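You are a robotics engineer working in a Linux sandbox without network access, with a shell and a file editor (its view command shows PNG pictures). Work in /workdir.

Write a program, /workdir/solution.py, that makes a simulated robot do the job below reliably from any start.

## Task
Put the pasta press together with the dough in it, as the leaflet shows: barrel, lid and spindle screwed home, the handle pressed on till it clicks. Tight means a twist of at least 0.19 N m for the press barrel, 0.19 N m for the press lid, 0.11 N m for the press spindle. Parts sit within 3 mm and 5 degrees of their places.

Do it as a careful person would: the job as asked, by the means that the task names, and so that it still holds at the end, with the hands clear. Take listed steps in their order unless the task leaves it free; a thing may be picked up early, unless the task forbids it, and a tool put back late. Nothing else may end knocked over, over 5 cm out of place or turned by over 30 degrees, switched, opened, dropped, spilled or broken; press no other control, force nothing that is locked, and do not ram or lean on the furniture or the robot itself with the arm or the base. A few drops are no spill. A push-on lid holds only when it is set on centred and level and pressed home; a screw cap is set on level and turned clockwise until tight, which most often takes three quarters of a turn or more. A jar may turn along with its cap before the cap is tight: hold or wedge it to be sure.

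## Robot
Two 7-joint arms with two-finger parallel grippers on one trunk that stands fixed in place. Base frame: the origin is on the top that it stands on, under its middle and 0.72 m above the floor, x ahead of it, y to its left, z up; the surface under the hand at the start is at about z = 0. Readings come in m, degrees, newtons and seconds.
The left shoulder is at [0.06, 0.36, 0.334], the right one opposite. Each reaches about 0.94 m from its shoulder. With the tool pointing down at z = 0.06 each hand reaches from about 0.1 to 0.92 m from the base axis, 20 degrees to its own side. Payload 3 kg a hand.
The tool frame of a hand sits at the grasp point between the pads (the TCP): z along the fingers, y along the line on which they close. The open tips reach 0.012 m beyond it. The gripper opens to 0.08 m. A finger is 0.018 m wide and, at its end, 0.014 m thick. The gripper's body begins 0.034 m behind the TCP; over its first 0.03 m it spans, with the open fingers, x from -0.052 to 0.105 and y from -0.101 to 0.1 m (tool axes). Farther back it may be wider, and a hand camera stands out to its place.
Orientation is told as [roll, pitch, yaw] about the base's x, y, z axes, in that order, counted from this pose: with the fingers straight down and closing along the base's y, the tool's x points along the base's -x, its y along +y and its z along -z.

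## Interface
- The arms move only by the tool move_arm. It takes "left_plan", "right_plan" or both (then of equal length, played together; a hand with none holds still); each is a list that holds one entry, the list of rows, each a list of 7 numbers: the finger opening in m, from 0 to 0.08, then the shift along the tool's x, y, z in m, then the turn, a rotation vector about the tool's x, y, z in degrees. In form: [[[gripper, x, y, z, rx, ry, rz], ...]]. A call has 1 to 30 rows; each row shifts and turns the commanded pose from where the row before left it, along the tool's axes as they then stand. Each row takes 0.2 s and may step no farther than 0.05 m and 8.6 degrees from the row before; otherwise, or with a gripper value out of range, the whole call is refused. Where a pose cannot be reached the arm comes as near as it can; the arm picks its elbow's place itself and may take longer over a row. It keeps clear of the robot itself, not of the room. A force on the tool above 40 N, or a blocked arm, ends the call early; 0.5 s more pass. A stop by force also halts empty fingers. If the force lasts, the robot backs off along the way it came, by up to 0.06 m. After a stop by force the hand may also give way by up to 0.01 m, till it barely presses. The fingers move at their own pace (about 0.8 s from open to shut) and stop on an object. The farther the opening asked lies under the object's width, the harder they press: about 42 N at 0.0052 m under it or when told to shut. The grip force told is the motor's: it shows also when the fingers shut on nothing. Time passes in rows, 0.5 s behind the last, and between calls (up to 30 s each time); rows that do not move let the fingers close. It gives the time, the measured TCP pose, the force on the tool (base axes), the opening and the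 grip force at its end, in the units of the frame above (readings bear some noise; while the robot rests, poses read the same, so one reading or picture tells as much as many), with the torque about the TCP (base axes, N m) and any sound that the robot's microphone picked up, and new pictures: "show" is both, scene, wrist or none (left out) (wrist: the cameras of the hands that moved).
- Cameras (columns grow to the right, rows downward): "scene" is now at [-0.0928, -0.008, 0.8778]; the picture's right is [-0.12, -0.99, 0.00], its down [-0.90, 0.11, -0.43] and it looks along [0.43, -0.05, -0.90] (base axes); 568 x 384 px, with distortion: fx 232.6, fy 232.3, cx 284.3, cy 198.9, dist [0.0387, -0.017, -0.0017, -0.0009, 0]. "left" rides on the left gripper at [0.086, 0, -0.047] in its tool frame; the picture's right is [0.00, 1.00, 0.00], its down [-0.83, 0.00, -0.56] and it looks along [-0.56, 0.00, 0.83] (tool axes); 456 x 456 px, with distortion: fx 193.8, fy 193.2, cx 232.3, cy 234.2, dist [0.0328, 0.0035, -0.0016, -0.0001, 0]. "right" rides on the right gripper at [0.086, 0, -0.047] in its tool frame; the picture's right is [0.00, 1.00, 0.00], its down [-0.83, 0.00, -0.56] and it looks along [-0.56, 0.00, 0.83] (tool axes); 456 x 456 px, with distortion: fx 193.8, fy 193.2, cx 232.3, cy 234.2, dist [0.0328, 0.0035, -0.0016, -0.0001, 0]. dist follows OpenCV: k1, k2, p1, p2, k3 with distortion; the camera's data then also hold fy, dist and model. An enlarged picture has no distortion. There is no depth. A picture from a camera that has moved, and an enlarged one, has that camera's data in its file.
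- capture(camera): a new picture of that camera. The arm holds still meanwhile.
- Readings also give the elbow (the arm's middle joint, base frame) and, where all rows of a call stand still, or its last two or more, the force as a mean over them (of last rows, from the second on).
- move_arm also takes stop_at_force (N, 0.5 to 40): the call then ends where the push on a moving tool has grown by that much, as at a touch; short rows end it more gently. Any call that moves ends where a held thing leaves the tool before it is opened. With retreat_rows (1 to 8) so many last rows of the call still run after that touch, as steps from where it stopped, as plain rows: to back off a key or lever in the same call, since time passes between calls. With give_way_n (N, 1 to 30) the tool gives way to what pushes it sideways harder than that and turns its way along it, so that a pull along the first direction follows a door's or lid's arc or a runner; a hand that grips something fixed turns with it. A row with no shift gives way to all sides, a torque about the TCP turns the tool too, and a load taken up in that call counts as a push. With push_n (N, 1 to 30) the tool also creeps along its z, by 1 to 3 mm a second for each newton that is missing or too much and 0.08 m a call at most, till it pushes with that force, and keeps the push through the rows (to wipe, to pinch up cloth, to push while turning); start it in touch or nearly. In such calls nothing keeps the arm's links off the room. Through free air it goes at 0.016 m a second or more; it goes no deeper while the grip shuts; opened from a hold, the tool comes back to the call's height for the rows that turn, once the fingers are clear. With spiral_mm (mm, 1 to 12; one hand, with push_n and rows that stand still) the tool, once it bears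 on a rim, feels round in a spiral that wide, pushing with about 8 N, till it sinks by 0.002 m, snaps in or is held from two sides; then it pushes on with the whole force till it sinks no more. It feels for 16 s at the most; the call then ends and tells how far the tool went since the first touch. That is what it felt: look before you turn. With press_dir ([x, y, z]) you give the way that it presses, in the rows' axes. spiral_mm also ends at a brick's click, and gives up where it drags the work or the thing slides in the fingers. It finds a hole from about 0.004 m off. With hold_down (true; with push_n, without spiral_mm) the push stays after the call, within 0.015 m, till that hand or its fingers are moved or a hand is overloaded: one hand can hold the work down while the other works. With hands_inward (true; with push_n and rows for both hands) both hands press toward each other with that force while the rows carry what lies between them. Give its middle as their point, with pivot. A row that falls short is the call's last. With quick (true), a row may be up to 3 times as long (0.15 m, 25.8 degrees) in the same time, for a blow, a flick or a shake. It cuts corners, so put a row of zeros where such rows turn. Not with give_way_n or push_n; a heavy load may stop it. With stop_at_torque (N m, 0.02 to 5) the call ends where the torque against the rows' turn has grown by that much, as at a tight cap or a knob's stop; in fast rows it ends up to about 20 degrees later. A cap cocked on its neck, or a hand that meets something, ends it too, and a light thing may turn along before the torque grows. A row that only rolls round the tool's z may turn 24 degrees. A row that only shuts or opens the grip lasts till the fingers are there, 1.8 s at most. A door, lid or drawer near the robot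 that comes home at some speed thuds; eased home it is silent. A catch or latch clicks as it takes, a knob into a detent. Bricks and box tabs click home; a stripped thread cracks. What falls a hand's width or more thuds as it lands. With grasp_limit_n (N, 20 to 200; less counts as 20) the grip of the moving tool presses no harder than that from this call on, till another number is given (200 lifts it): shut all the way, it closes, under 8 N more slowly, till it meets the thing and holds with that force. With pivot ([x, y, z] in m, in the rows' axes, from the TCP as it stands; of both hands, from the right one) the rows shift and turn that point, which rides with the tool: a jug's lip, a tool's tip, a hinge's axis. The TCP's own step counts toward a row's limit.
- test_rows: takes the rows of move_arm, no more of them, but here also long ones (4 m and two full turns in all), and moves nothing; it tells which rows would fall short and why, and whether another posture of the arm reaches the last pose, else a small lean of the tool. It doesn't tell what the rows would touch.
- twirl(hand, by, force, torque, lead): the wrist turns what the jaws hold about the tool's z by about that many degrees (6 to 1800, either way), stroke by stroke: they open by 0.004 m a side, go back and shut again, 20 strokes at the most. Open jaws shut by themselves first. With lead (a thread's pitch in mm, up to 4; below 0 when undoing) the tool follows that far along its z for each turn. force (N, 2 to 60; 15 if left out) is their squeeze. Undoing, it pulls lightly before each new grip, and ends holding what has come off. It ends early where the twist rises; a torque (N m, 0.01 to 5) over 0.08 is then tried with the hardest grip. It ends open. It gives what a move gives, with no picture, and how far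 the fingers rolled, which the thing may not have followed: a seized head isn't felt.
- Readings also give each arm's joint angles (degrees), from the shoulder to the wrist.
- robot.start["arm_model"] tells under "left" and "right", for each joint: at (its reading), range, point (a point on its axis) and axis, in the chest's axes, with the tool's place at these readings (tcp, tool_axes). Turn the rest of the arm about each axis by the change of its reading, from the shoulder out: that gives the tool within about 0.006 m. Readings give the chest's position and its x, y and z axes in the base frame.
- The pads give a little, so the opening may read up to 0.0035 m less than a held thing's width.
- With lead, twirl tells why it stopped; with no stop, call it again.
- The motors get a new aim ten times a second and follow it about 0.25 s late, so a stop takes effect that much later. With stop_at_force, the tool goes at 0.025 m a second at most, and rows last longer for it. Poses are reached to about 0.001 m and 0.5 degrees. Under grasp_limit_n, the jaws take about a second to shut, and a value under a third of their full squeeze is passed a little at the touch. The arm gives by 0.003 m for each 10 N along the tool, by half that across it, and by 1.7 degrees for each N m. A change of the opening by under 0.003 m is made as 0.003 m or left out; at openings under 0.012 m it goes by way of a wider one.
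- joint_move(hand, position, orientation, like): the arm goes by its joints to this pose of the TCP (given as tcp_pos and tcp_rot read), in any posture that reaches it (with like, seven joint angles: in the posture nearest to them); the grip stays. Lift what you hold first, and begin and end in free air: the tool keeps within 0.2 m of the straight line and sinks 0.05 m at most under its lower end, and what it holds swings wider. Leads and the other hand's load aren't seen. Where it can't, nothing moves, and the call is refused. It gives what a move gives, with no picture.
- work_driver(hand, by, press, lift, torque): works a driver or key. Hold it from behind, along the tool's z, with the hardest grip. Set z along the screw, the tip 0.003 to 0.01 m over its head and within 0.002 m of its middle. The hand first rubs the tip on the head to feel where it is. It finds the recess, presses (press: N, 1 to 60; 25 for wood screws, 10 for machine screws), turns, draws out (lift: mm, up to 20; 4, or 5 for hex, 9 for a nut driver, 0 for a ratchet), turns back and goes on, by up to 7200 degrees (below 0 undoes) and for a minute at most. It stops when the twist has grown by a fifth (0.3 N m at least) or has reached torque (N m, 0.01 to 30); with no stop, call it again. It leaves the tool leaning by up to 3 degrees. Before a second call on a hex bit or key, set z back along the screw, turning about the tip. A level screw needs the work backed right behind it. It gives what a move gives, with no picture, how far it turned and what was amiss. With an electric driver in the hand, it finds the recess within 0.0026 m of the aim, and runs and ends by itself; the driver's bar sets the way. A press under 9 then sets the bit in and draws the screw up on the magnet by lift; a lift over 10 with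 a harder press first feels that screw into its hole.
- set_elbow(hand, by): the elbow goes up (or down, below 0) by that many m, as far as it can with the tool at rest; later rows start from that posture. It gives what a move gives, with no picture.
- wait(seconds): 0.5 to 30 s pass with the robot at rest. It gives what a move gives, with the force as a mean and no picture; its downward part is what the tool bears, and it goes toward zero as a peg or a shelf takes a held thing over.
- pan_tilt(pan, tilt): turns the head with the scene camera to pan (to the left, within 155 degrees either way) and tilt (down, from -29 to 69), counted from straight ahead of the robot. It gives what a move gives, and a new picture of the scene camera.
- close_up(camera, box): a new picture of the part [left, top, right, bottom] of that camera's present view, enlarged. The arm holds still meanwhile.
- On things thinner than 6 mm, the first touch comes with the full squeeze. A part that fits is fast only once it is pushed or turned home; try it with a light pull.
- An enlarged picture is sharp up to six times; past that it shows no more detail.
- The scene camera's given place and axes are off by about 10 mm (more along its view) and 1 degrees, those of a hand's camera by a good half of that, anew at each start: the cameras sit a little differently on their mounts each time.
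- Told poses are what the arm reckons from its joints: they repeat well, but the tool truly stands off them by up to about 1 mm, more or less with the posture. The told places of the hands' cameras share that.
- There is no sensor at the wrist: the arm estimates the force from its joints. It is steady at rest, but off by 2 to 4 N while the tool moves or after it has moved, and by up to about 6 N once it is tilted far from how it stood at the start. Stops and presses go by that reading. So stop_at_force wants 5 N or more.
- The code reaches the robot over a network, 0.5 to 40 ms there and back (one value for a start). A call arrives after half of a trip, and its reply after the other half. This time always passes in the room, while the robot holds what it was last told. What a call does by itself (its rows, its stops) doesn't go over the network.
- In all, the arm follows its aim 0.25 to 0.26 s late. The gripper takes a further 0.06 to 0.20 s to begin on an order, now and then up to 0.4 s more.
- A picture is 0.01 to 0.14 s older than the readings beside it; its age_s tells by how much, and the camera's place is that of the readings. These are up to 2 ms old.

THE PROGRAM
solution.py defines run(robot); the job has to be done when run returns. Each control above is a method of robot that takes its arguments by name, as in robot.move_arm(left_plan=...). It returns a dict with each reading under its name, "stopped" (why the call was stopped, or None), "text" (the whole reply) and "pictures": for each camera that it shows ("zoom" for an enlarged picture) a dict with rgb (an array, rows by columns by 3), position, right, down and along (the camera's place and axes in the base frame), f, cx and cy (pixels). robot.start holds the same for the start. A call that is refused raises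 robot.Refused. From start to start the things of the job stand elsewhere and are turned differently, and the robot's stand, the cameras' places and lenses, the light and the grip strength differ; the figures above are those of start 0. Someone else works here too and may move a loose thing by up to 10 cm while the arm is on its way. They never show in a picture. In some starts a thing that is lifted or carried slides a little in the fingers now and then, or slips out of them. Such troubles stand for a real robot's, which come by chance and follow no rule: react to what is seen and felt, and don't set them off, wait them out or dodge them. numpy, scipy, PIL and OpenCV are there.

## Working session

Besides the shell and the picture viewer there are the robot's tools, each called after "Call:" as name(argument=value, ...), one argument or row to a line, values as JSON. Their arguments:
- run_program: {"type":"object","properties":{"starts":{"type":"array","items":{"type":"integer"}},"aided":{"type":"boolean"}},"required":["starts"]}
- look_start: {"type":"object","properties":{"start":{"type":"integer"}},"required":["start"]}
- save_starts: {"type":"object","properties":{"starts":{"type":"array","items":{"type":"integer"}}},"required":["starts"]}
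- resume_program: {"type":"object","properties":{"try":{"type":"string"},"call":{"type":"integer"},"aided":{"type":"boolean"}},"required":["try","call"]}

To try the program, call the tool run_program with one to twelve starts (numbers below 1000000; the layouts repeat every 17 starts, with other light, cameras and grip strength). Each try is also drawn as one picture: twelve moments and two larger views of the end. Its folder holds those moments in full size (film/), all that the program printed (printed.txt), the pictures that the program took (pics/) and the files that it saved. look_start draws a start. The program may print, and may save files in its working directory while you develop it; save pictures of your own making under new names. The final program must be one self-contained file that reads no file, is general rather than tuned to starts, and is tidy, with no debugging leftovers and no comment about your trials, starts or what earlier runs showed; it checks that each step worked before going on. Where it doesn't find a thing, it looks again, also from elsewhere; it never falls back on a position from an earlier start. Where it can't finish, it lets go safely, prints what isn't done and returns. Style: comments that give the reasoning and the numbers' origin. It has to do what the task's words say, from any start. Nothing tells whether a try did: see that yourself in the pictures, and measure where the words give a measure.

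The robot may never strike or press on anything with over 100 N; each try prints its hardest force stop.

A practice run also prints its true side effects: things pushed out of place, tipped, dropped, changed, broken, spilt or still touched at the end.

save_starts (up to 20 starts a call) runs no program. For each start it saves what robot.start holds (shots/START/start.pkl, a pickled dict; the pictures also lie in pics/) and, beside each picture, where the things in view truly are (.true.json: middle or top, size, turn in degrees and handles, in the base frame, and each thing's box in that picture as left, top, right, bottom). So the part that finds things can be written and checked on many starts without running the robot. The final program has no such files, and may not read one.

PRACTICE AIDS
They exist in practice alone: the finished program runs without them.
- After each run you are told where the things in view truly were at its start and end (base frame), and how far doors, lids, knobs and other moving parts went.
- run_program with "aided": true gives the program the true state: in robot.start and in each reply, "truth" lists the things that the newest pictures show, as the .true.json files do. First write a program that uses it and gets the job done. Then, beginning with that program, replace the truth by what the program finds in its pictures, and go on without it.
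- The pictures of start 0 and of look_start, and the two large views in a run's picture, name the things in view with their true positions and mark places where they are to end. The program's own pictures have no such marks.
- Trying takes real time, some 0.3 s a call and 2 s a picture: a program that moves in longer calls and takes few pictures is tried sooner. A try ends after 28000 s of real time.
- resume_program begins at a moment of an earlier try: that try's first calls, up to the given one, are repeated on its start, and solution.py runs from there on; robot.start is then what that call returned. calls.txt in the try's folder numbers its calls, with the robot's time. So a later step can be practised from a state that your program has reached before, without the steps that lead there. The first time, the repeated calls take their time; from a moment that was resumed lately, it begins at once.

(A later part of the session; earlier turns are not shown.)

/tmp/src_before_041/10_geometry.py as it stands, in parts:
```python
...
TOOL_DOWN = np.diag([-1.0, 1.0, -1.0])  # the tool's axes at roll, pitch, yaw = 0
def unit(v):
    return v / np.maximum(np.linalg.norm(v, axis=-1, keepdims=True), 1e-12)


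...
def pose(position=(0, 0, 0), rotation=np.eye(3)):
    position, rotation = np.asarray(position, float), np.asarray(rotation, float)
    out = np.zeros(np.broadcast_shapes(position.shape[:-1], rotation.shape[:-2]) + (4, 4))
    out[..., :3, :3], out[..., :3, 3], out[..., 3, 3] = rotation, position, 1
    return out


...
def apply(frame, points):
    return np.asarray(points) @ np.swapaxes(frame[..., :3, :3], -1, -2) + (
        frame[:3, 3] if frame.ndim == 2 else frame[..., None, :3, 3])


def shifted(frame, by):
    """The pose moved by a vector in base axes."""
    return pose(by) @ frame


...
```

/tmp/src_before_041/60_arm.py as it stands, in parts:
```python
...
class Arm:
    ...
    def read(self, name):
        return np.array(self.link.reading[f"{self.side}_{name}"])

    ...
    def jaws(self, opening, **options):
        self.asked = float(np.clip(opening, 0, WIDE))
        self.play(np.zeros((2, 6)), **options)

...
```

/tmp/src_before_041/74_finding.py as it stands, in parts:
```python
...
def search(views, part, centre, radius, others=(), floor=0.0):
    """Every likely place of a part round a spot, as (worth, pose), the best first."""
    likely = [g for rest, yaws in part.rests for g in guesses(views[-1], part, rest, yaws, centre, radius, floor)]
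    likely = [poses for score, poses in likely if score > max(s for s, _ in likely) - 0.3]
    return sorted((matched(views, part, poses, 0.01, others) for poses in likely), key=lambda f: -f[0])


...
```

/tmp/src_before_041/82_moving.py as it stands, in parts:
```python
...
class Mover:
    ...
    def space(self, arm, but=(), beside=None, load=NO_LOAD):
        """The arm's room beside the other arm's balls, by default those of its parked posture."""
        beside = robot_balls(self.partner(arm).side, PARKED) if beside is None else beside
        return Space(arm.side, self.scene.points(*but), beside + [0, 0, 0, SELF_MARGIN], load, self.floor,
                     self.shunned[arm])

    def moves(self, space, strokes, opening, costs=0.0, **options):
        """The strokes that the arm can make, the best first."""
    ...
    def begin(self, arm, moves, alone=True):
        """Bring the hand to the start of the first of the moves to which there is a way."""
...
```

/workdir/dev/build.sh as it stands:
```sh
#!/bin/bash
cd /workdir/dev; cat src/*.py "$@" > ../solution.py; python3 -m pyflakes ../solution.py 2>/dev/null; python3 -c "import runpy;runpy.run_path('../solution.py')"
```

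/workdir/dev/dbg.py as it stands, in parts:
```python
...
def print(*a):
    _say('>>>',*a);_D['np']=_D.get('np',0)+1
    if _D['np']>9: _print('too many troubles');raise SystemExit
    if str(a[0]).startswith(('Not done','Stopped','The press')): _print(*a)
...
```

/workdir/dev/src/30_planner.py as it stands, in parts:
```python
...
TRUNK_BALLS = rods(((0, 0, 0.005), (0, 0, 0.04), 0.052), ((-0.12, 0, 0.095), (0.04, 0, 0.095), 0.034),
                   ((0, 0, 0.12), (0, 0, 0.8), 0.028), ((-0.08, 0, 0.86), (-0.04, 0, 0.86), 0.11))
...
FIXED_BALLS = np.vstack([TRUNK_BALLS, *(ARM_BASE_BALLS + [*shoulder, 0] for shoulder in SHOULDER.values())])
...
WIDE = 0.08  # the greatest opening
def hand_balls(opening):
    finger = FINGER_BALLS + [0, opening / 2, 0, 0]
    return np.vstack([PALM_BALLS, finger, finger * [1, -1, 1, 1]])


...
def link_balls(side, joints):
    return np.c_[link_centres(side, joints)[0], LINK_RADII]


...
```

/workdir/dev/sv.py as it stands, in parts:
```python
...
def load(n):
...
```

```bash
cd /workdir/dev; cat src/88_handling.py src/90_job.py
```

```text
# ------------------------------------------------------------- handling a part

TOUCH = 6  # N; the force reading is off by up to 4 N in motion
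WIDTH_GIVE = 3.5 * MM  # the pads give, so the opening reads up to this much under the width
# The dough gives about 1 mm for each newton, less where the pads lie aslant on it, and keeps a dent
# from about 7 N on; 1.3 N hold its 60 g.
DOUGH_SQUEEZE, DOUGH_SQUEEZE_ASLANT, DOUGH_HELD = 3 * MM, 2.4 * MM, 1.3


class Handler:
    def __init__(self, looker):
        self.looker, self.mover, self.scene = looker, looker.mover, looker.scene

    def feel(self, arm, goal, pace=2 * MM, force=TOUCH):
        """A slow straight move that ends at a touch. Noise can end it, too: only a stop that
        comes again at the same place is a touch. True if the goal was reached."""
        for _ in range(8):
            before = arm.tool
            arm.slide(goal, pace, stop_at_force=force)
            if not arm.link.reading["stopped"]:
                return True
            if gap(before, arm.tool)[0] < MM:
                break
        return False

    def take(self, part, route):
        """Go to the part, look again from near by and from nearer, grip it and lift it."""
        arm, hold, scene = route.arm, route.hold, self.scene
        arm.jaws(jaw_room(hold))
        start, _, planned, _ = self.mover.begin(arm, route.moves).stroke
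        back = unit((start - planned)[:3, 3])

        def grasp_at(at):
            frame = min(alike(part, at, 7.5), key=lambda frame: gap(frame @ hold.grasp, planned)[1])
            return frame, off_table(frame @ hold.grasp, arm.asked)

        def come_to(goal):
            if not self.feel(arm, goal, 4 * MM, 10):
                self.mover.mishaps.append(planned)
                arm.slide(start)
                raise Trouble(f"the fingers met something on the way to the {part.name}")
            arm.settle(goal)

        frame, tool = grasp_at(self.looker.locate(arm, part))
        if gap(tool, planned)[0] > 0.008 or gap(tool, planned)[1] > 8:
            return  # the way in was not checked for this place, so it is planned anew
        come_to(shifted(tool, 0.03 * back))
        frame, tool = grasp_at(self.looker.locate(arm, part, again=True))
        come_to(tool)
        if not self.grip(arm, part, hold._replace(grasp=inverse(frame) @ arm.tool)):
            self.mover.mishaps.append(planned)
            arm.slide(start)
            raise Trouble(f"the fingers missed the {part.name}")
        # Out of the holder, the spindle has to rise by the depth of the hole first.
        upright = scene.loose.pop(part)[2, 2] > 0.9
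        rise = LIFT + IN_HOLDER.mouth * (part is SPINDLE and upright)
        for _ in range(4):  # a part that swivels in the fingers keeps one end on the table
            arm.settle(shifted(arm.tool, rise * Z), 3 * MM)
            self.looker.in_hand(arm)
            if apply(arm.tool @ inverse(arm.held.hold.grasp), part.cloud)[:, 2].min() > LIFT / 2:
                break
            rise = 0.03

    def drag(self, part, route):
        """Draw the part over the table. After the touch, the hand goes 1.5 mm deeper, which the arm's
        give turns into about 5 N; the soft dough is only pressed by the same depth as in a grip."""
        arm, before = route.arm, self.scene.loose[part]
        arm.jaws(0.04)
        _, *way, _ = self.mover.begin(arm, route.moves).stroke
        at = self.looker.locate(arm, part)
        aside = apply(at, part.shape.middle) - apply(before, part.shape.middle)
        if np.linalg.norm(aside) > 0.008:
            return
        self.mover.mishaps.append(way[0])  # should the part not follow, another way is tried
        arm.jaws(0)
        self.feel(arm, shifted(way[0], aside - (DOUGH_SQUEEZE if part is DOUGH else 0.012) * Z))
        start = shifted(arm.tool, -1.5 * MM * (part is not DOUGH) * Z)
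        if gap(start, way[0])[0] < 0.02:
            all(self.feel(arm, shifted(start, (tool - way[0])[:3, 3]), 4 * MM, 20) for tool in way)
            self.scene.loose[part] = shifted(at, (arm.tool - start)[:3, 3] * [1, 1, 0])
        arm.slide(shifted(arm.tool, LIFT * Z))

    def grip(self, arm, part, hold):
        """Rigid parts get the full grip. The jaws stop up to 1 mm off the opening asked, so on
        the dough they begin on the safe side, and are shut anew where that holds too lightly.
        False, with the jaws open again, where they have not met the part as they should."""
        aslant = 0.2 < abs(hold.grasp[2, 2]) < 0.98
        for more in np.array([0, 0.4, 0.8, 1.6]) * MM:
            opening = 0
            if part is DOUGH:
                arm.jaws(hold.width + 4 * MM)  # from near by they meet it slowly
                opening = hold.width - (DOUGH_SQUEEZE_ASLANT if aslant else DOUGH_SQUEEZE) - more
            arm.jaws(opening)
            arm.play(np.zeros((3, 6)))
            if part is not DOUGH or arm.squeeze > DOUGH_HELD:
                break
        least = opening - 3 * MM if part is DOUGH else hold.width - WIDTH_GIVE - MM
        if arm.gripping and least < arm.opening < hold.width + 2 * MM:
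            arm.held = Held(part, hold)
        else:
            arm.jaws(jaw_room(hold))
        return arm.held is not None

    def hand_over(self, route):
        giver, taker, part = route.arm, route.taker.arm, route.arm.held.part
        self.mover.begin(giver, route.moves)
        self.looker.in_hand(giver)
        taker.jaws(jaw_room(route.taker.hold))
        planned = self.mover.begin(taker, route.taker.moves, alone=False).stroke[1]
        # The part may have slid on the way; the grasp goes with it.
        tool = giver.tool @ inverse(giver.held.hold.grasp) @ route.hold.grasp @ inverse(route.moves[0].stroke[0]) @ planned
        if gap(tool, planned)[0] > 0.006 or gap(tool, planned)[1] > 8:
            raise Trouble(f"the {part.name} has slid in the fingers")
        taker.settle(backed(tool, 0.04), MM)
        if not (self.feel(taker, tool, 3 * MM, 8) and self.grip(taker, part, route.taker.hold)):
            taker.slide(backed(tool, STAND_OFF))
            raise Trouble(f"the other hand does not get hold of the {part.name}")
        self.let_go(giver)
        self.looker.in_hand(taker)

    def put(self, route):
        """Carry the part over its seat, line it up by sight and lower it by touch."""
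        arm, seat, looker = route.arm, route.seat, self.looker
        part, base = arm.held.part, route.base
        stroke = self.mover.begin(arm, route.moves).stroke
        # The part's pose on the base, at height 0.
        frame = shifted(stroke[1] @ inverse(route.hold.grasp), -(seat.mouth + HOVER) * Z - base[:3, 3])

        def tool_at(height):
            return shifted(frame, base[:3, 3] + height * Z) @ arm.held.hold.grasp

        for step, clear in enumerate([HOVER] + [5 * MM] * (4 if seat.guide else 0)):
            looker.in_hand(arm)
            if seat is SEATS[part] and not serves(part, arm.held.hold) or release_height(seat, arm.held.hold) is None:
                raise Trouble(f"the {part.name} has slid in the fingers")
            if seat.guide:
                base = looker.aim(arm, seat, base, again=step > 0)
            if seat.guide is SQUARE:
                frame = min(pose(rotation=base[:3, :3] @ turn(Z, np.arange(0, 360, 90))), key=lambda f: gap(f, frame)[1])
            goal = tool_at(seat.mouth + clear)
            if gap(goal, arm.tool)[0] < 0.8 * MM and gap(goal, arm.tool)[1] < 1:
                break
            arm.settle(goal, 0.3 * MM)
        arm.link.clicks = 0
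        height = release_height(seat, arm.held.hold)
        slack = max(2.2 * MM, (seat.mouth - height) / 4) if seat.guide else HOVER / 2
        self.lower(arm, tool_at(height), slack, feels_end=not seat.inside)
        if seat is SEATS[part]:
            self.scene.loose[STAND] = pose(base[:3, 3] * [1, 1, 0], route.base[:3, :3])
            self.scene.fitted[part] = seat.rest
        else:
            self.scene.loose[part] = shifted(frame, base[:3, 3] * [1, 1, 0] + seat.rest * Z)
            self.scene.hole = -frame[:3, 2] if part is HANDLE else None
        if not (seat is SEATS[part] and part in (SPINDLE, HANDLE)):
            self.let_go(arm)

    def lower(self, arm, goal, slack, feels_end):
        """Down to within slack of the goal. A part that lands on a rim instead is helped to find the opening."""
        def short():
            return arm.tool[2, 3] - goal[2, 3] > slack

        self.feel(arm, shifted(goal, -3 * MM * feels_end * Z))
        if short() and arm.held.part is not DOUGH:
            arm.play(np.zeros((3, 6)), push_n=8, spiral_mm=3, press_dir=(-arm.tool[2, :3]).tolist())
            self.feel(arm, shifted(arm.tool, (goal[2, 3] - arm.tool[2, 3]) * Z))
        if short():
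            raise Trouble(f"the {arm.held.part.name} does not go in")

    def let_go(self, arm, hold=None):
        held, arm.held = arm.held, None
        if held and held.part is DOUGH:  # it drops straighter where the jaws at first give it only its own width
            arm.jaws(arm.opening + 3.1 * MM)
            arm.play(np.zeros((3, 6)))
        arm.jaws(jaw_room(hold or held.hold))
        arm.settle(backed(arm.tool, LIFT), 3 * MM)

    def screw(self, part):
        """Turn a part that rests on its thread clockwise, until the twist that is asked for stops
        the wrist. That is well over what counts as tight, as the wrist's reading is off by about
        0.1 N m. A stop short of the thread's length has to come twice running. Gives the turns
        made, or None where no stop came."""
        seat, hold = SEATS[part], HOLDS[part][0]
        arm = self.mover.carrier or self.straddle(part, hold)
        arm.held, stops, turns = None, 0, 0.0  # it is the thread that holds it from now on
        for _ in range(8):
            stopped = arm.call("twirl", hand=arm.side, by=1800, force=25, lead=seat.lead, torque=seat.twist + 0.18)
            turns += abs(arm.link.reading["fingers rolled"]) / 360
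            stops = stops + 1 if stopped and "torque asked" in stopped else 0
            if stops == 2 or turns > seat.turns + (-0.2 if stops else 2):
                break
        self.let_go(arm, hold)
        return turns if stops else None

    def unscrew(self, part):
        """Take off a part that has not run down its thread."""
        seat, hold = SEATS[part], HOLDS[part][0]
        arm = self.straddle(part, hold)
        for _ in range(4):
            arm.call("twirl", hand=arm.side, by=-1800, force=25, lead=-seat.lead, torque=1.0)
            if arm.gripping and self.grip(arm, part, hold):
                del self.scene.fitted[part]
                return
        self.let_go(arm, hold)

    def straddle(self, part, hold):
        """Bring an open hand round the part in the press, on its axis."""
        mover, scene = self.mover, self.scene
        tools = [frame @ hold.grasp for frame in alike(part, scene.on_axis(scene.fitted[part]), 30)]
        strokes = [[backed(tool, 0.05), tool] for tool in tools]
        arm, moves = mover.either(lambda arm: mover.moves(mover.space(arm, (part,)), strokes, WIDE, spin=(-70, 70)))
        arm.jaws(jaw_room(hold))
        tool = mover.begin(arm, moves).stroke[1]
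        at = self.looker.in_press(part, arm)
        if at is None:
            raise Lost(part, tool[:3, 3], f"the {part.name} does not sit straight")
        scene.fitted[part] = at[2, 3]
        tool = pose(at[:3, 3] + hold.grasp[:3, 3], tool[:3, :3])
        if not self.feel(arm, tool, 5 * MM, 10):
            raise Trouble(f"the fingers met something on the way to the {part.name}")
        arm.settle(tool)
        return arm

    def press(self, arm):
        """Press the handle on until it clicks, which takes 5 to 25 N."""
        for force in (10, 16, 22, 28, 34):
            if not arm.link.clicks:
                arm.slide(shifted(arm.tool, -0.014 * Z), MM, stop_at_force=force)
        if not arm.link.clicks:
            del self.scene.fitted[HANDLE]
            raise Trouble("it does not click")
        self.let_go(arm)


# -------------------------------------------------------------------- the job

class Job:
    ROUNDS = 24  # moves and mishaps that one part may take
    SEARCHES = 3  # of the whole table for one thing, in vain

    def __init__(self, robot):
        self.scene = Scene()
        self.mover = Mover(Link(robot), self.scene)
        self.looker = Looker(self.mover)
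        self.handler = Handler(self.looker)
        self.to_do = list(SEATS)
        self.last_seen = {}  # of things that were lost: the spot near which to look first
        self.tries = 0  # to put the part down out of its present hold

    def work(self):
        for arm in self.mover.arms:
            self.looker.calibrate(arm)
        self.looker.survey([STAND, HOLDER, *SEATS, BOARD])
        self.mover.floor = 0.0
        while self.to_do:
            self.mover.restless = 0.0
            if not self.persist(self.advance, self.to_do[0], self.ROUNDS):
                return
            self.to_do.pop(0)

    def persist(self, step, part, rounds):
        """Repeat a step until it says that it is through, with a fresh start after each trouble."""
        trouble = None
        for _ in range(rounds):
            try:
                if trouble:
                    trouble = None
                    self.withdraw()
                if step(part):
                    return True
            except Trouble as new:
                print(f"{part.name}: {new}")
                trouble = new
                self.mover.restless += 0.15
                if isinstance(trouble, Hindered):
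                    self.mover.shun()
                if isinstance(trouble, Lost):
                    self.last_seen[trouble.part] = trouble.spot
                    self.scene.loose.pop(trouble.part, None)
                    self.scene.fitted.pop(trouble.part, None)
                    self.scene.hole = None
        return False

    def withdraw(self):
        """Lift the hand out of whatever it was at."""
        arm = self.mover.carrier or self.mover.active
        if arm and arm.tool[2, 3] < 0.34:
            arm.slide(shifted(arm.tool, LIFT * Z), 5 * MM, stop_at_force=12)

    def advance(self, part):
        """Do the next thing that the part needs, as things now stand. True once it is home."""
        scene, handler, arm = self.scene, self.handler, self.mover.carrier
        if STAND not in scene.loose:
            self.find(STAND)
        elif HOLDER in self.last_seen:  # it can be done without, so one search has to do
            self.looker.survey([HOLDER], self.last_seen.pop(HOLDER))
        elif part in scene.fitted:
            return self.finish(part)
        elif arm:
            route = Router(self.mover, part).next(arm, self.tries < 3)
            if not route.moves:
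                raise Trouble("there is no place to put it")
            self.tries = 0 if route.taker else self.tries + 1
            (handler.hand_over if route.taker else handler.put)(route)
        elif part not in scene.loose:
            self.find(part)
        elif part is HANDLE and scene.hole is None:
            self.looker.find_hole()
        else:
            route = Router(self.mover, part).first()
            if not route.moves:
                raise Lost(part, scene.loose[part][:3, 3], "no hand can take it")
            self.tries = 0
            (handler.take if route.hold else handler.drag)(part, route)
        return False

    def find(self, thing):
        """A part that was lost over the press may well have fallen into its place."""
        scene, spot = self.scene, self.last_seen.get(thing)
        over_press = thing is not STAND and spot is not None and np.hypot(*(spot - scene.on_axis(0)[:3, 3])[:2]) < 0.05
        for _ in range(self.SEARCHES):
            at = self.looker.in_press(thing) if over_press else None
            if at is None:
                self.looker.survey([thing], spot)
            elif thing is HANDLE:  # it cannot be pressed home from a hold that is not known
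                scene.loose[thing] = at
            else:
                scene.fitted[thing] = at[2, 3]
            if thing in scene.loose or thing in scene.fitted:
                return
            self.mover.restless += 0.3
        raise Hopeless(f"the {thing.name} is nowhere to be seen")

    def finish(self, part):
        """Screw or press a part that rests in its place, and see that it is home."""
        seat, handler = SEATS[part], self.handler
        turns = handler.screw(part) if seat.lead else None
        # The click, and getting tight after just the thread's length, are the surest signs; else the camera tells.
        if part is HANDLE and self.mover.carrier:
            handler.press(self.mover.carrier)
        elif turns is None or abs(turns - seat.turns) > 0.7:
            at = self.looker.in_press(part)
            if at is None:
                raise Lost(part, self.scene.on_axis(0)[:3, 3], "it does not sit in its place")
            # Where it is down and no stop came, the fingers have slipped round it, which takes more than the twist needed.
            if seat.lead and at[2, 3] > seat.home + seat.doubt:
                handler.unscrew(part)
                raise Trouble("it has not run down its thread")
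        self.scene.fitted[part] = seat.home
        return True

    def set_down(self, part):
        arm = self.mover.carrier
        route = Router(self.mover, part).lay_down(arm, arm.held.hold) if arm else Route()
        if route.moves:
            self.handler.put(route)
        return not self.mover.carrier

    def leave(self):
        """Empty hands, clear of the table."""
        if self.mover.carrier:
            self.persist(self.set_down, self.mover.carrier.held.part, 4)
        for arm in self.mover.arms:
            with contextlib.suppress(Trouble):
                if arm.held:  # no bare place was within reach: it goes onto what lies below
                    self.handler.feel(arm, shifted(arm.tool, -arm.tool[2, 3] * Z), 4 * MM)
                    self.handler.let_go(arm)
                self.mover.park(arm)


def run(robot):
    job = Job(robot)
    try:
        job.work()
    except (Trouble, Hopeless) as why:
        print(f"Stopped: {why}.")
    finally:
        job.leave()
        print("Not done: " + ", ".join(part.name for part in job.to_do) if job.to_do else "The press is together.")
```

```bash
cd /workdir/dev; cat q.py | head -60; echo ------; cat dbg.py; echo ------; cat pl.py off.py qd.py allplan.py; ls /workdir /workdir/tries 2>/dev/null | head -70
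```

```text
from qd import *
out,q,ql=pickle.load(open('../runs/043_start12/tests.pkl','rb'));print(q,ql);print(out[0][3][:600])
import re
LB=link_balls('left',ql);base=FIXED_BALLS[len(TRUNK_BALLS):];hb=hand_balls(.0628)
for g,t,P,text in out:
    C=apply(P,hb[:,:3]);gb=ball_gaps(C,hb[:,3],base[:,:3],base[:,3]);gl=ball_gaps(C,hb[:,3],LB[:,:3],LB[:,3]);gp=ball_gaps(C,hb[:,3],TRUNK_BALLS[:,:3],TRUNK_BALLS[:,3])
    m=re.search(r'row (\d+): ([^;]*); short by ([\d.]+) m and ([\d.]+)',text)
    k=int(m.group(1)) if m else -1
    print(f"h{g[2,3]*1000:.0f} t{angle_between(g[:3,2],-Z):.0f} roll {np.degrees(np.arcsin(t[2,1])):.0f} n{len(P)-1} min base/link/post {gb.min()*1000:.0f} {gl.min()*1000:.0f} {gp.min()*1000:.0f}",'|',m and (m.groups(),(np.array([gb[k-1:k+1],gl[k-1:k+1],gp[k-1:k+1]])*1000).round().astype(int).tolist()),'no clear' in text)
------


# ---- development logging
import pickle,time,os
_D=dict(truth={},n=0,link=None,t0=time.process_time())
_N={'pasta press stand':STAND,'bronze pasta die':DIE,'pasta dough':DOUGH,'press piston':PISTON,'press barrel':BARREL,'press lid':LID,'press spindle':SPINDLE,'press handle':HANDLE,'spindle holder':HOLDER,'dough board':BOARD}
np.set_printoptions(precision=4,suppress=True,linewidth=220)
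_log=[];_print=print
def _say(*a):
    if not _log: _log.append(open('log.txt','w'))
    _print(f"[{_D['link'].reading['t']:.0f} c{time.process_time()-_D['t0']:.0f}]",*a,flush=True,file=_log[0])
def print(*a):
    _say('>>>',*a);_D['np']=_D.get('np',0)+1
    if _D['np']>9: _print('too many troubles');raise SystemExit
    if str(a[0]).startswith(('Not done','Stopped','The press')): _print(*a)
def _call(self,control,**k):
    _D['link']=self
    if time.time()-_D.setdefault('w0',time.time())>4200: _print('dev time limit');raise SystemExit
    try: r=_call0(self,control,**k)
    except Refusal as e: _say('REFUSED',control,np.round(k.get('like',[])),str(e)[:200]);raise
    for t in r.get('truth') or []:
        if t['name'] in _N: _D['truth'][_N[t['name']]]=t
    if 'left_tcp_pos' in r:
        extra=' | '.join(l for l in r['text'].split('\n') if l and not l.startswith(('left_','right_','chest','head pan','t:','truth')))
        if r['stopped'] or 'heard' in extra or control=='twirl' or 'spiral_mm' in k:
            s=k.get('hand') or ('left' if 'left_plan' in k else 'right')
            _say('   ',control,{a:b for a,b in k.items() if 'plan' not in a and a not in('like','position','orientation')},'z',r[s+'_tcp_pos'][2],'F',r[s+'_ft_force'],'Tz',r[s+'_wrist_torque'][2],'w',r[s+'_gripper_width'],('grip %.1f '%r[s+'_gripper_force'])+' | '.join(x for x in extra.split(' | ') if 'joints allow' not in x).replace('the commanded pose now lies on the row','').replace('the force on the tool changed by as much as was asked','touch')[:200])
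    return r
_call0=Link.call;Link.call=_call
def _err(part,at):
    part=DOUGH if part.name=='dough' else part
    t=_D['truth'].get(OWNER.get(part,part))
    if t is None: return ''
    m=apply(at,OWNER.get(part,part).shape.middle)
    return f"err {((m-t['centre'])*1000).round(1)} true {t['tilt']}/{t['yaw']:.0f}"
_last=[]
def _matched(views,part,poses,radius,others=(),freedom=LOOSE,keep=2):
    r=_matched0(views,part,poses,radius,others,freedom,keep);_last.append((views[-1],part,r,others,poses,freedom));del _last[:-40];return r
_matched0=matched;matched=_matched
def _pic(tag,*more):
    v0=_last[-1][0];view,part,(w,at),others,poses,freedom=max([l for l in _last if l[0] is v0][-2:] if tag in('locate',) else [l for l in _last if l[0] is v0],key=lambda l:l[2][0])
    _D['n']+=1;name=f"d{_D['n']:03d}_{tag}_{part.name.split()[-1]}"
    im=view.rgb.copy();p,px,n,wt=edges_in(view,part.shape,at,5*view.pixel_size(apply(at,part.shape.middle)),others)
    for u,k in zip(px,wt): cv2.circle(im,(int(round(u[0])),int(round(u[1]))),1,(255,0,0) if k==1 else (0,255,255),-1)
    cv2.imwrite(name+'.jpg',im[...,::-1])
    nm={id(p.shape):p.name for p in [*_N.values(),*OWNER]}
    pickle.dump(dict(rgb=view.rgb,f=view.f,centre=view.centre,camera=view.camera,cast=view.cast,tool=view.own[0][1],opening=2*view.own[0][0].solids[1].frame[1,3],part=part.name,at=at,poses=poses,freedom=freedom,others=[(nm[id(s)],a) for s,a in others],truth={k.name:v for k,v in _D['truth'].items()}),open(name+'.pkl','wb'))
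    _say(' ',name,f'w {w:.2f} at {at[:3,3]} tilt {angle_between(at[:3,2],Z):.1f} yaw {np.degrees(np.arctan2(at[1,0],at[0,0])):.0f}',_err(part,at),*more)
def _wrap(cls,name,after=None,before=None):
    f=getattr(cls,name)
    def g(self,*a,**k):
        if before: before(self,*a,**k)
        r=None
        try:
            r=f(self,*a,**k);return r
        finally:
            if after:
                try: after(self,r,*a,**k)
                except Exception as e: print('dbg',name,repr(e))
    setattr(cls,name,g)
def _hold(h):
    if h is None: return "DRAG"
    g=h.grasp;return f"hold p{(g[:3,3]*1000).round(1)} tilt {angle_between(g[:3,2],-Z)*np.sign(g[2,0]):.1f} w{h.width*1000:.0f}"
for _n in ('locate','aim','in_press'): _wrap(Looker,_n,(lambda n:lambda s,r,*a,**k:_last and _pic(n))(_n),lambda *a,**k:_last.clear())
_wrap(Looker,'in_hand',lambda s,r,arm,*a:_pic('hand',_hold(arm.held.hold),'open',arm.opening,'grip',arm.read('gripper_force')))
_wrap(Looker,'look_down',lambda s,r,v,aside,wanted,w:(_say('vantage',v,{p.name:round(float(x),2) for p,x in w.items()}),_D.update(w=w)))
_wrap(Looker,'survey',lambda s,r,wanted,*a:[_say('   ',p.name,apply(at,p.shape.middle),f'tilt {angle_between(at[:3,2],Z):.0f}',_err(p,at)) for p,at in s.scene.loose.items() if p in wanted])
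def _route(tag):
    def g(s,r,*a):
        _say(tag,s.part.name,f'merit {r.merit:.2f}',*((r.arm.side,_hold(r.hold),'q',r.moves[0].joints.round(),'seat',r.seat and r.seat.mouth,r.base[:2,3] if r.seat else '','HANDOVER '+_hold(r.taker.hold) if r.taker else '') if r.moves else ()))
        if not r.moves: pickle.dump(dict(loose={p.name:a for p,a in s.scene.loose.items()},fitted={p.name:a for p,a in s.scene.fitted.items()},rough=s.scene.rough),open('scene_fail.pkl','wb'))
    return g
_wrap(Router,'first',_route('FIRST'));_wrap(Router,'next',_route('NEXT'))
_wrap(Handler,'lower',lambda s,r,arm,goal,*a,**k:_say('  lowered',((arm.tool-goal)[:3,3]*1000).round(1),'F',arm.force))
def _scene(s,name): pickle.dump(dict(loose={p.name:a for p,a in s.scene.loose.items()},fitted={p.name:a for p,a in s.scene.fitted.items()},rough=s.scene.rough,joints=[a.joints for a in s.mover.arms]),open(name+'.pkl','wb'))
_wrap(Looker,'survey',lambda s,r,wanted,*a:len(wanted)>1 and _scene(s,'scene'))
_hs0=hole_sign
def hole_sign(view,at):
    r=_hs0(view,at)
    if r:
        if _D.get('hv') is not view: _D['hv']=view;_pic('hole')
        _say('    hole sign',(-at[:3,2]).round(1),round(r,2))
    return r
_wrap(Handler,'screw',lambda s,r,p:_say('SCREWED',p.name,r))
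_wrap(Handler,'grip',lambda s,r,arm,part,hold:_say('  grip',part.name,'asked',round(arm.asked,4),'open',arm.opening,'N',arm.squeeze))
_wrap(Job,'leave',lambda s,r:_say('END',[p.name for p in s.to_do]))

------
from lib import *
import sys
PARTS={p.name:p for p in (STAND,HOLDER,BOARD,*SEATS)}
class FakeArm:
    def __init__(s,side): s.side=side;s.joints=PARKED;s.held=None;s.opening=WIDE
    tool=property(lambda s:tool_poses(s.side,s.joints)[0])
def world(f):
    d=pickle.load(open(f,'rb'));sc=Scene();sc.loose={PARTS[k]:v for k,v in d['loose'].items()};sc.fitted={PARTS[k]:v for k,v in d.get('fitted',{}).items()};sc.rough=d['rough']
    m=Mover.__new__(Mover);m.scene=sc;m.arms=[FakeArm(s) for s in SHOULDER];m.floor=0;m.shunned={a:[] for a in m.arms};m.mishaps=[];m.active=None;m.restless=0;m.chance=np.random.default_rng(0)
    return m
def plan_pic(m,c=None,r=0.3,n=500):
    sc=m.scene;c=sc.loose[STAND][:2,3] if c is None else c
    im=np.full((n,n,3),255,np.uint8)
    def px(p): return np.c_[n/2-(p[:,1]-c[1])/r*n/2,n/2-(p[:,0]-c[0])/r*n/2].astype(int)
    R=sc.rough[np.argsort(sc.rough[:,2])]
    R=R[(np.abs(R[:,:2]-c)<r).all(1)];col=cv2.applyColorMap(np.uint8(np.minimum(R[:,2:]/.12,1)*255),cv2.COLORMAP_JET)[:,0,::-1]
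    for k,u in zip(col.tolist(),px(R).tolist()): cv2.circle(im,u,2,k,-1)
    for part,at in sc.things():
        for u in px(apply(at,part.cloud)): cv2.circle(im,tuple(u),1,(90,90,90),-1)
    for b in np.vstack([TRUNK_BALLS[:2],*(ARM_BASE_BALLS+[*s,0] for s in SHOULDER.values())]): cv2.circle(im,tuple(px(b[None])[0]),int(b[3]/r*n/2),(255,0,255),1)
    return im
def why(m,part):
    R=Router(m,part);at=m.scene.loose[part]
    for h in HOLDS[part]+SPARE_HOLDS.get(part,[]):
        tools=[f@h.grasp for f in alike(part,at)];st=np.array([[backed(t,STAND_OFF),backed(t,STAND_OFF/3),t,shifted(t,LIFT*Z)] for t in tools if t[2,2]<-.15])
        if not len(st): continue
        s=f"{(h.grasp[:3,3]*1000).round()} {angle_between(h.grasp[:3,2],-Z)*np.sign(h.grasp[2,0]):.0f} serves {serves(part,h)}"
        for a in m.arms:
            hr=R.spaces[a].hand_room(st.reshape(-1,4,4),jaw_room(h),False).reshape(len(st),-1).min(1)
            s+=f" | {a.side} hand {hr.max()*1000:.0f} low {lowest_finger(st[:,2],jaw_room(h)).max()*1000:.1f} take {R.take(a,h,at,True).merit:.1f} fit {R.fit(a,h).merit:.1f}"
        print(s)
def parts_room(sp,joints):
    centres=link_centres(sp.side,joints)
    moving, inner, outer = LINK_OF_BALL >= 3, np.isin(LINK_OF_BALL, (1, 2)), LINK_OF_BALL >= 5
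    hand = hand_balls(WIDE)[::2]
    ends = np.concatenate([centres[:, outer], apply(tool_poses(sp.side, joints), hand[:, :3])], 1)
    links, radii = centres[:, moving], LINK_RADII[moving]
    forearm = np.flatnonzero(LINK_OF_BALL == 5)[:-3];nt=len(TRUNK_BALLS);nb=nt+2*len(ARM_BASE_BALLS)
    g=lambda b:ball_gaps(links, radii, b[:, :3], b[:, 3])
    return np.array([sp.among_things(links, radii),(links[..., 2] - radii).min(-1),g(sp.robot[:nt]),g(sp.robot[nt:nb]),g(sp.robot[nb:]),
      ball_gaps(ends, np.r_[LINK_RADII[outer], hand[:, 3]], centres[:, inner], LINK_RADII[inner]),ball_gaps(ends[:, outer.sum():], hand[:, 3], centres[:, forearm], LINK_RADII[forearm])]).T
def limits(m,part,holds=None,top=8):
    R=Router(m,part);at=m.scene.loose[part];out=[]
    for h in holds or HOLDS[part]+SPARE_HOLDS.get(part,[]):
        T=np.array(alike(part,at))@h.grasp;T=T[(T[:,2,2]<-.15)&(lowest_finger(T,jaw_room(h))>-.0025)]
        for t in T:
            st=np.array([backed(t,STAND_OFF),backed(t,STAND_OFF/3),t,shifted(t,LIFT*Z)])
            for a in m.arms:
                sp=R.spaces[a];hr=sp.hand_room(st,jaw_room(h),False).min()
                if hr<-.004: continue
                rolls=np.arange(-203,114,3.);J=postures(a.side,np.tile(st,(len(rolls),1,1)),np.repeat(rolls,4)).reshape(len(rolls),4,4,7).swapaxes(1,2).reshape(-1,4,7)
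                J=J[(joint_room(J).min(1)>2)&(np.ptp(J,axis=1).max(1)<50)]
                if not len(J): continue
                P=parts_room(sp,J.reshape(-1,7)).reshape(len(J),4,-1).min(1);i=P.min(1).argmax()
                out.append((min(P[i].min()-.008,hr),f"{a.side} tilt {angle_between(h.grasp[:3,2],-Z)*np.sign(h.grasp[2,0]):.0f} h{h.grasp[2,3]*1000:.0f} roll {np.degrees(np.arcsin(t[2,1])):.0f} hand {hr*1000:.0f} things/table/post/bases/other/self/fore {(P[i]*1000).round().astype(int)} q {J[i,2].round().astype(int)}"))
    for o in sorted(out,key=lambda o:-o[0])[:top]: print(o[1])
if __name__=='__main__':
    ims=[]
    for a in sys.argv[1:]:
        run,st,f,name=a.split(':');m=world(f'/workdir/runs/{int(run):03d}_start{st}/{f}.pkl');part=PARTS[name];print(a,m.scene.loose[part][:3,3],m.scene.loose[part][2,2].round(2));why(m,part);ims.append(plan_pic(m,m.scene.loose[part][:2,3],.22,400))
    tile(ims,min(len(ims),3))
from lib import *
import sys
PARTS={p.name:p for p in (STAND,HOLDER,BOARD,*OWNER,*SEATS)}
def files(pat): return sorted(glob.glob('/workdir/runs/'+pat+'.pkl'))
def ld(f):
    d=pickle.load(open(f,'rb'));v=View(dict(rgb=d['rgb'],f=d['f'][0],fy=d['f'][1],cx=d['centre'][0],cy=d['centre'][1]),d['camera'],[(hand_shape(d['opening']),d['tool'])],d['cast'])
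    d['view']=v;d['P']=PARTS[d['part']];d['others']=[(PARTS[n].shape,a) for n,a in d['others']];d['tag']='/'.join(f.split('/')[-2:])[:-4]
    t=d['truth'].get({'brass ring':'stand','die in its ring':'stand','square':'spindle'}.get(d['part'],d['part']));d['T']=t
    return d
def over(v,shape,at,others=(),n=400):
    im=v.rgb.copy();p,px,nn,wt=edges_in(v,shape,at,5*v.pixel_size(apply(at,shape.middle)),others)
    for u,k in zip(px,wt): cv2.circle(im,(int(round(u[0])),int(round(u[1]))),1,(255,0,0) if k==1 else (0,255,255),-1)
    return cv2.resize(im,(n,n),interpolation=cv2.INTER_AREA)
from pl import *
def desc(h):
    if h is None: return "DRAG"
    g=h.grasp;return f"p{(g[:3,3]*1000).round()} t{angle_between(g[:3,2],-Z)*np.sign(g[2,0]):.0f} w{h.width*1000:.0f}"
if __name__=='__main__':
  for p in SEATS:
    for h in HOLDS[p]+SPARE_HOLDS.get(p,[]):
        b=placed(h.grasp,PALM_BALLS);g=(cKDTree(p.shape.cloud(.002)).query(b[:,:3])[0]-b[:,3]).min()
        if g<.003: print(p.name,desc(h),round(g*1000,1))
  for f,p in (('033_start3/scene_fail',SPINDLE),('033_start7/scene_fail',SPINDLE),('033_start7/scene',DOUGH),('033_start12/scene_fail',BARREL),('033_start4/scene',BARREL)):
    m=world(f'../runs/{f}.pkl');t=time.time();r=Router(m,p).first();print(f,p.name,round(r.merit,2),r.hold and desc(r.hold),r.moves and (r.arm.side,r.moves[0].joints.round(),len(r.moves)),round(time.time()-t))
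from qd import *
import sys
for s in map(int,sys.argv[1:]):
    f=sorted(glob.glob(f'../runs/*_start{s}/scene.pkl'))[-1];m=world(f);sc=m.scene;line=[]
    for p in SEATS:
        if p in sc.loose:
            r=Router(m,p).first();line.append(f"{p.name} {r.merit:.1f}"+(f" [{r.arm.side[0]} {desc(r.hold)} {r.moves[0].joints.round().astype(int)}]" if r.moves and r.merit<-3.3-(p is SPINDLE)*2 else ''))
        else: line.append(p.name+' MISSING')
        sc.loose.pop(p,None);sc.fitted[p]=SEATS[p].home
    print(s,'; '.join(line),flush=True)
/workdir:
dev
pics
runs
shots
solution.py
start0
```

```bash
cd /workdir/dev; cat x6.py; cat sm lg seg m.py; ls /tmp/*.py | tail -40; grep -l "SQUARE.shape" /tmp/*.py *.py
```

```text
def run(robot):
    job=Job(robot);mv=job.mover;mv.floor=0.14;left,right=mv.arms;rng=np.random.default_rng(1);out=[];sc=job.scene
    sc.rough=grid(np.arange(.55,.9,.01),np.arange(-.8,.8,.01),np.arange(.06,.27,.02))
    for arm,other in ((right,left),(left,right)):
        mv.reach(other,PARKED);s=-1 if arm is right else 1
        for name,c,home,angles,n in (('other',(.06,-s*.36),(.25,-s*.15,.25),(20,110),110),('post',(0,0),(.3,s*.05,.25),(-30,100),110),('own',(.06,s*.36),(.3,s*.2,.25),(-20,100),60)):
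            t=pose(home,TOOL_DOWN);m=mv.moves(mv.space(arm),[[t]],WIDE);mv.begin(arm,m);arm.jaws(.06)
            for i in range(n):
                a=rng.uniform(*angles);d=turn(Z,a*(s if name!='own' else -s))@X
                R=turn(turn(Z,rng.uniform(0,360))@X,rng.uniform(0,35))@turn(Z,rng.uniform(-100,100))@TOOL_DOWN
                z=rng.choice([.02,.02,.05,.1]);P=np.array([arm.tool]+[pose(np.r_[c,z]+d*r,R) for r in np.arange(.28,.03,-.01)])
                steps=inverse(P[:-1])@P[1:]
                rows=[[.06,*map(float,r)] for r in np.c_[steps[:,:3,3],Rotation.from_matrix(steps[:,:3,:3]).as_rotvec(degrees=True)]]
                out.append((arm.side,name,P,robot.test_rows(**{arm.side+'_plan':[rows]})['text'],other.joints))
    pickle.dump(out,open('tests.pkl','wb'));print(len(out))
import pickle
#!/bin/bash
# one-run summary: troubles, screw turns, negatives, end
for d in $(ls -d /workdir/runs/$(printf %03d $1)_start* | sort -t t -k3 -n); do
echo "== ${d##*_} $(grep -E 'SCREWED' $d/log.txt | awk '{printf "%s:%.1f ",$4,$5}') $(grep -c 'NEG RESULT.*True' $d/log.txt)neg $(grep END $d/log.txt | cut -c1-90) $(grep -o 'hardest at [0-9]* N' $d/log.txt | tail -1)"
grep '>>>' $d/log.txt | grep -v 'The press is' | sed -E 's/ c[0-9]+\] >>>/]/' | cut -c1-130 | head -${2:-5}
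done
#!/bin/bash
# usage: lg run start [pattern] [max]
f=$(ls -d /workdir/runs/$(printf %03d $1)_start$2)/log.txt
grep -E "${3:->>>|FIRST|NEXT|REFUSED}" $f | sed -E "s/ +/ /g; s/ c[0-9]+\]/]/; s/'//g; s/np.float64//g; s/; s line.*//; s/stopped in row [0-9]+ \((left|right) hand\)://; s/; the commanded pose.*//; s/0000000[0-9]*//g" | cut -c1-${W:-190} | head -${4:-40}
#!/bin/bash
# usage: seg run start t0 t1 [max]  -- log lines between robot times
f=$(ls -d /workdir/runs/$(printf %03d $1)_start$2)/log.txt
awk -v a=$3 -v b=$4 '{t=substr($1,2)+0} t>=a&&t<=b' $f | grep -v vantage | sed -E "s/ +/ /g; s/ c[0-9]+\]/]/; s/'//g; s/np.float64//g; s/; s line.*//; s/stopped in row [0-9]+ \((left|right) hand\)://; s/; the commanded pose.*//; s/0000000[0-9]*//g; s/move_arm //; s/stop_at_force/saf/; s/joint_move was refused: //" | cut -c1-${W:-200} | head -${5:-30}
import sys,glob,cv2,numpy as np
run=sorted(glob.glob(f'/workdir/runs/{int(sys.argv[1]):03d}_*'+(f'start{sys.argv[2]}' if sys.argv[2]!='-' else '')))[0]
ims=[]
for a in sys.argv[3:]:
    f=glob.glob(f'{run}/d{int(a):03d}_*.jpg')[0] if a.isdigit() else glob.glob(f'{run}/{a}')[0]
    im=cv2.imread(f);im=cv2.resize(im,(400,int(400*im.shape[0]/im.shape[1])),interpolation=cv2.INTER_AREA);cv2.putText(im,f.split('/')[-1][:-4],(3,14),0,0.5,(0,255,0),1);ims.append(im)
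c=min(len(ims),3 if len(ims)!=4 else 2);M=np.zeros((400*((len(ims)+c-1)//c),400*c,3),np.uint8)
for k,i in enumerate(ims): M[400*(k//c):400*(k//c)+i.shape[0],400*(k%c):400*(k%c)+400]=i
cv2.imwrite('/tmp/a.png',M)
/tmp/p1.py
/tmp/p2.py
/tmp/p3.py
/tmp/t.py
```

```bash
cd /workdir/dev; python3 - <<'E'
s=open('x6.py').read()
s=s.replace("('own',(.06,s*.36),(.3,s*.2,.25),(-20,100),60)","('own',(.06,s*.36),(.4,s*.15,.25),(-20,100),70)")
s=s.replace("t=pose(home,TOOL_DOWN);m=mv.moves(mv.space(arm),[[t]],WIDE);mv.begin(arm,m);arm.jaws(.06)",
"t=pose(home,TOOL_DOWN);m=mv.moves(mv.space(arm),[[t]],WIDE)\n            pickle.dump(out,open('tests.pkl','wb'))\n            try: mv.begin(arm,m)\n            except Trouble as e: print(name,e);continue\n            arm.jaws(.06)")
s=s.replace("other.joints))","other.joints,arm.joints))")
open('x6.py','w').write(s)
E
./build.sh x6.py; ls ../runs/044_*; tail -5 ../runs/044_*/printed.txt | cut -c1-200
```

```text
calls.txt
film
film.png
pics
printed.txt
solution.py
    t=pose(home,TOOL_DOWN);m=mv.moves(mv.space(arm),[[t]],WIDE);mv.begin(arm,m);arm.jaws(.06)
                                                                ~~~~~~~~^^^^^^^
  File "solution.py", line 1569, in begin
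    raise Trouble(f"the {arm.side} arm finds no way")
<run_path>.Trouble: the right arm finds no way
```

Call:
run_program(
  starts=[12],
)

```text
start 12: the program ran to its end; ended at 31 s after 599 calls; force stops 0; side effects: none; picture: runs/045_start12/film.png
truly, at the start (base frame, m): pasta press stand middle [0.417, 0.072, 0.055], turned -99.0 degrees; bronze pasta die middle [0.25, 0.272, 0.008], turned -176.0 degrees; pasta dough middle [0.314, 0.234, 0.025], turned 91.0 degrees; press piston middle [0.244, -0.106, 0.013], turned -110.0 degrees; press barrel middle [0.07, 0.219, 0.026], turned -153.0 degrees; press lid middle [0.272, 0.133, 0.017], turned 119.0 degrees; press spindle middle [0.272, -0.006, 0.011], turned -28.0 degrees; press handle middle [0.126, -0.022, 0.01], turned -43.0 degrees; skewer rack leaflet middle [0.649, -0.58, 0.118], turned -90.0 degrees; drip pan middle [0.428, -0.29, 0.013], turned -90.0 degrees; drying rod middle [0.355, 0.489, 0.017], turned -90.0 degrees; drying rod middle [0.348, 0.449, 0.017], turned -90.0 degrees; drying rod middle [0.351, 0.529, 0.017], turned -90.0 degrees; drying rod middle [0.35, 0.409, 0.017], turned -90.0 degrees; rod rest middle [0.35, 0.488, 0.01], turned -90.0 degrees; drying rod middle [0.346, 0.569, 0.017], turned -90.0 degrees
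truly, at the end (base frame, m): pasta press stand middle [0.417, 0.072, 0.055], turned -99.0 degrees; bronze pasta die middle [0.25, 0.272, 0.008], turned -176.0 degrees; pasta dough middle [0.314, 0.234, 0.025], turned 91.0 degrees; press piston middle [0.244, -0.106, 0.013], turned -110.0 degrees; press barrel middle [0.07, 0.219, 0.026], turned -153.0 degrees; press lid middle [0.272, 0.133, 0.017], turned 119.0 degrees; press spindle middle [0.272, -0.006, 0.011], turned -28.0 degrees; press handle middle [0.126, -0.022, 0.01], turned -43.0 degrees; dough board middle [0.42, 0.26, 0.005], turned -86.0 degrees; pasta press leaflet middle [0.643, 0.147, 0.118], turned -92.0 degrees; drying rod middle [0.345, 0.369, 0.017], turned -90.0 degrees; spindle holder middle [0.36, -0.08, 0.018], turned -90.0 degrees; drying rod middle [0.35, 0.409, 0.017], turned -90.0 degrees; drying rod middle [0.348, 0.449, 0.017], turned -90.0 degrees; drying rod middle [0.355, 0.489, 0.017], turned -90.0 degrees; rod rest middle [0.35, 0.488, 0.01], turned -90.0 degrees
truly, parts that move: window sash turns from 0 (shut) to 80 (open) degrees: 0 at the start, 0 to 0 on the way, 0 at the end
580
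```

```bash
cd /workdir/dev; ./build.sh; cat > q.py <<'E'
from qd import *
import re,collections
out=pickle.load(open('../runs/045_start12/tests.pkl','rb'))
base=FIXED_BALLS[len(TRUNK_BALLS):];hb=hand_balls(.06)
why=collections.Counter();rows=[]
for side,name,P,text,qo,q in out:
    m=re.search(r'row (\d+): ([^;]*); short by ([\d.]+) m and ([\d.]+)',text)
    why[side,name,m.group(2)[:70] if m else text[:50]]+=1
for k,v in sorted(why.items()): print(k,v)
print(out[3][3][:700])
E
timeout 300 ./py q.py
```

```text
('left', 'other', 'the arm would meet the other arm') 15
('left', 'other', "the arm would meet the robot's body") 95
('left', 'own', 'joint 3, 4 at its end (1 is at the shoulder)') 2
('left', 'own', 'joint 4 at its end (1 is at the shoulder)') 29
('left', 'own', 'joint 4, 5 at its end (1 is at the shoulder)') 1
('left', 'own', 'joint 4, 6 at its end (1 is at the shoulder)') 2
('left', 'own', 'joint 4, 7 at its end (1 is at the shoulder)') 1
('left', 'own', "the arm would meet the robot's body") 35
('left', 'post', 'joint 1, 5 at its end (1 is at the shoulder)') 1
('left', 'post', 'joint 2, 4 at its end (1 is at the shoulder)') 19
('left', 'post', 'joint 4 at its end (1 is at the shoulder)') 19
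('left', 'post', 'joint 6 at its end (1 is at the shoulder)') 1
('left', 'post', "the arm would meet the robot's body") 70
('right', 'other', 'the arm would meet the other arm') 23
('right', 'other', "the arm would meet the robot's body") 87
('right', 'own', 'joint 2, 4 at its end (1 is at the shoulder)') 1
('right', 'own', 'joint 4 at its end (1 is at the shoulder)') 21
('right', 'own', 'joint 4, 7 at its end (1 is at the shoulder)') 2
('right', 'own', 'joint 7 at its end (1 is at the shoulder)') 1
('right', 'own', "the arm would meet the robot's body") 45
('right', 'post', 'every row is in reach') 1
('right', 'post', 'joint 2, 4 at its end (1 is at the shoulder)') 22
('right', 'post', 'joint 4 at its end (1 is at the shoulder)') 19
('right', 'post', "the arm would meet the robot's body") 68
right hand would fall short: row 9, 10, 11, 12, 13, 14, 15, 16, 17, 18, 19, 20, 21, 22, 23, 24, 25 (row 9: the arm would meet the other arm; short by 0.004 m and 0.0 degrees; no clear posture reaches the last pose from here)
```

```bash
cd /workdir/dev; cat > q.py <<'E'
from qd import *
import re,collections
out=pickle.load(open('../runs/045_start12/tests.pkl','rb'))
base=FIXED_BALLS[len(TRUNK_BALLS):];hb=hand_balls(.06)
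res=collections.defaultdict(list);D=[]
for side,name,P,text,qo,q in out:
    m=re.search(r'row (\d+): ([^;]*); short by ([\d.]+) m and ([\d.]+)',text)
    if not m or 'meet' not in m.group(2) or int(m.group(1))<2: continue
    k=int(m.group(1));sh=min(float(m.group(3)),.01);T=shifted(P[k],sh*unit(P[k-1][:3,3]-P[k][:3,3]))
    C=apply(T,hb[:,:3]);LB=link_balls('left' if side=='right' else 'right',qo)
    def g(B):
        d=np.linalg.norm(C[:,None]-B[:,:3],axis=-1)-hb[:,3,None]-B[:,3];i,j=np.unravel_index(d.argmin(),d.shape);return d.min(),i,j
    G=[g(B) for B in (base,TRUNK_BALLS,LB)];w=int(np.argmin([x[0] for x in G]))
    res[name,m.group(2)[-9:],['base','post','link'][w],round(P[k][2,3],2)].append(int(G[w][0]*1000))
    D.append((side,name,T,m.group(2),G))
for k,v in sorted(res.items()): print(k,len(v),np.percentile(v,[0,10,25,50,75,90,100]).round())
pickle.dump(D,open('/tmp/stops.pkl','wb'))
E
timeout 300 ./py q.py
```

```text
('other', "ot's body", 'base', np.float64(0.02)) 69 [11. 21. 23. 25. 30. 32. 69.]
('other', "ot's body", 'base', np.float64(0.05)) 26 [24. 28. 31. 35. 36. 37. 37.]
('other', "ot's body", 'base', np.float64(0.1)) 7 [35. 36. 37. 40. 40. 41. 41.]
('other', "ot's body", 'link', np.float64(0.1)) 13 [24. 32. 32. 36. 37. 40. 42.]
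('other', "ot's body", 'post', np.float64(0.02)) 1 [4. 4. 4. 4. 4. 4. 4.]
('other', "ot's body", 'post', np.float64(0.05)) 1 [21. 21. 21. 21. 21. 21. 21.]
('other', 'other arm', 'base', np.float64(0.02)) 8 [19. 19. 22. 24. 26. 31. 41.]
('other', 'other arm', 'base', np.float64(0.05)) 11 [27. 28. 32. 39. 43. 48. 72.]
('other', 'other arm', 'base', np.float64(0.1)) 4 [39. 44. 50. 56. 65. 76. 84.]
('other', 'other arm', 'link', np.float64(0.1)) 5 [ 42.  45.  49.  52.  80.  94. 104.]
('other', 'other arm', 'post', np.float64(0.05)) 1 [48. 48. 48. 48. 48. 48. 48.]
('other', 'other arm', 'post', np.float64(0.1)) 1 [46. 46. 46. 46. 46. 46. 46.]
('own', "ot's body", 'base', np.float64(0.02)) 47 [14. 21. 23. 25. 30. 33. 42.]
('own', "ot's body", 'base', np.float64(0.05)) 11 [28. 29. 29. 34. 37. 44. 73.]
('own', "ot's body", 'base', np.float64(0.1)) 7 [43. 47. 50. 54. 65. 69. 72.]
('post', "ot's body", 'base', np.float64(0.02)) 1 [31. 31. 31. 31. 31. 31. 31.]
('post', "ot's body", 'post', np.float64(0.02)) 69 [-43. -36. -29. -20.  -7.  -2.  43.]
('post', "ot's body", 'post', np.float64(0.05)) 30 [-45. -38. -30. -14.   2.  19.  46.]
('post', "ot's body", 'post', np.float64(0.1)) 28 [-31. -27. -24. -20.   1.  26.  50.]
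```

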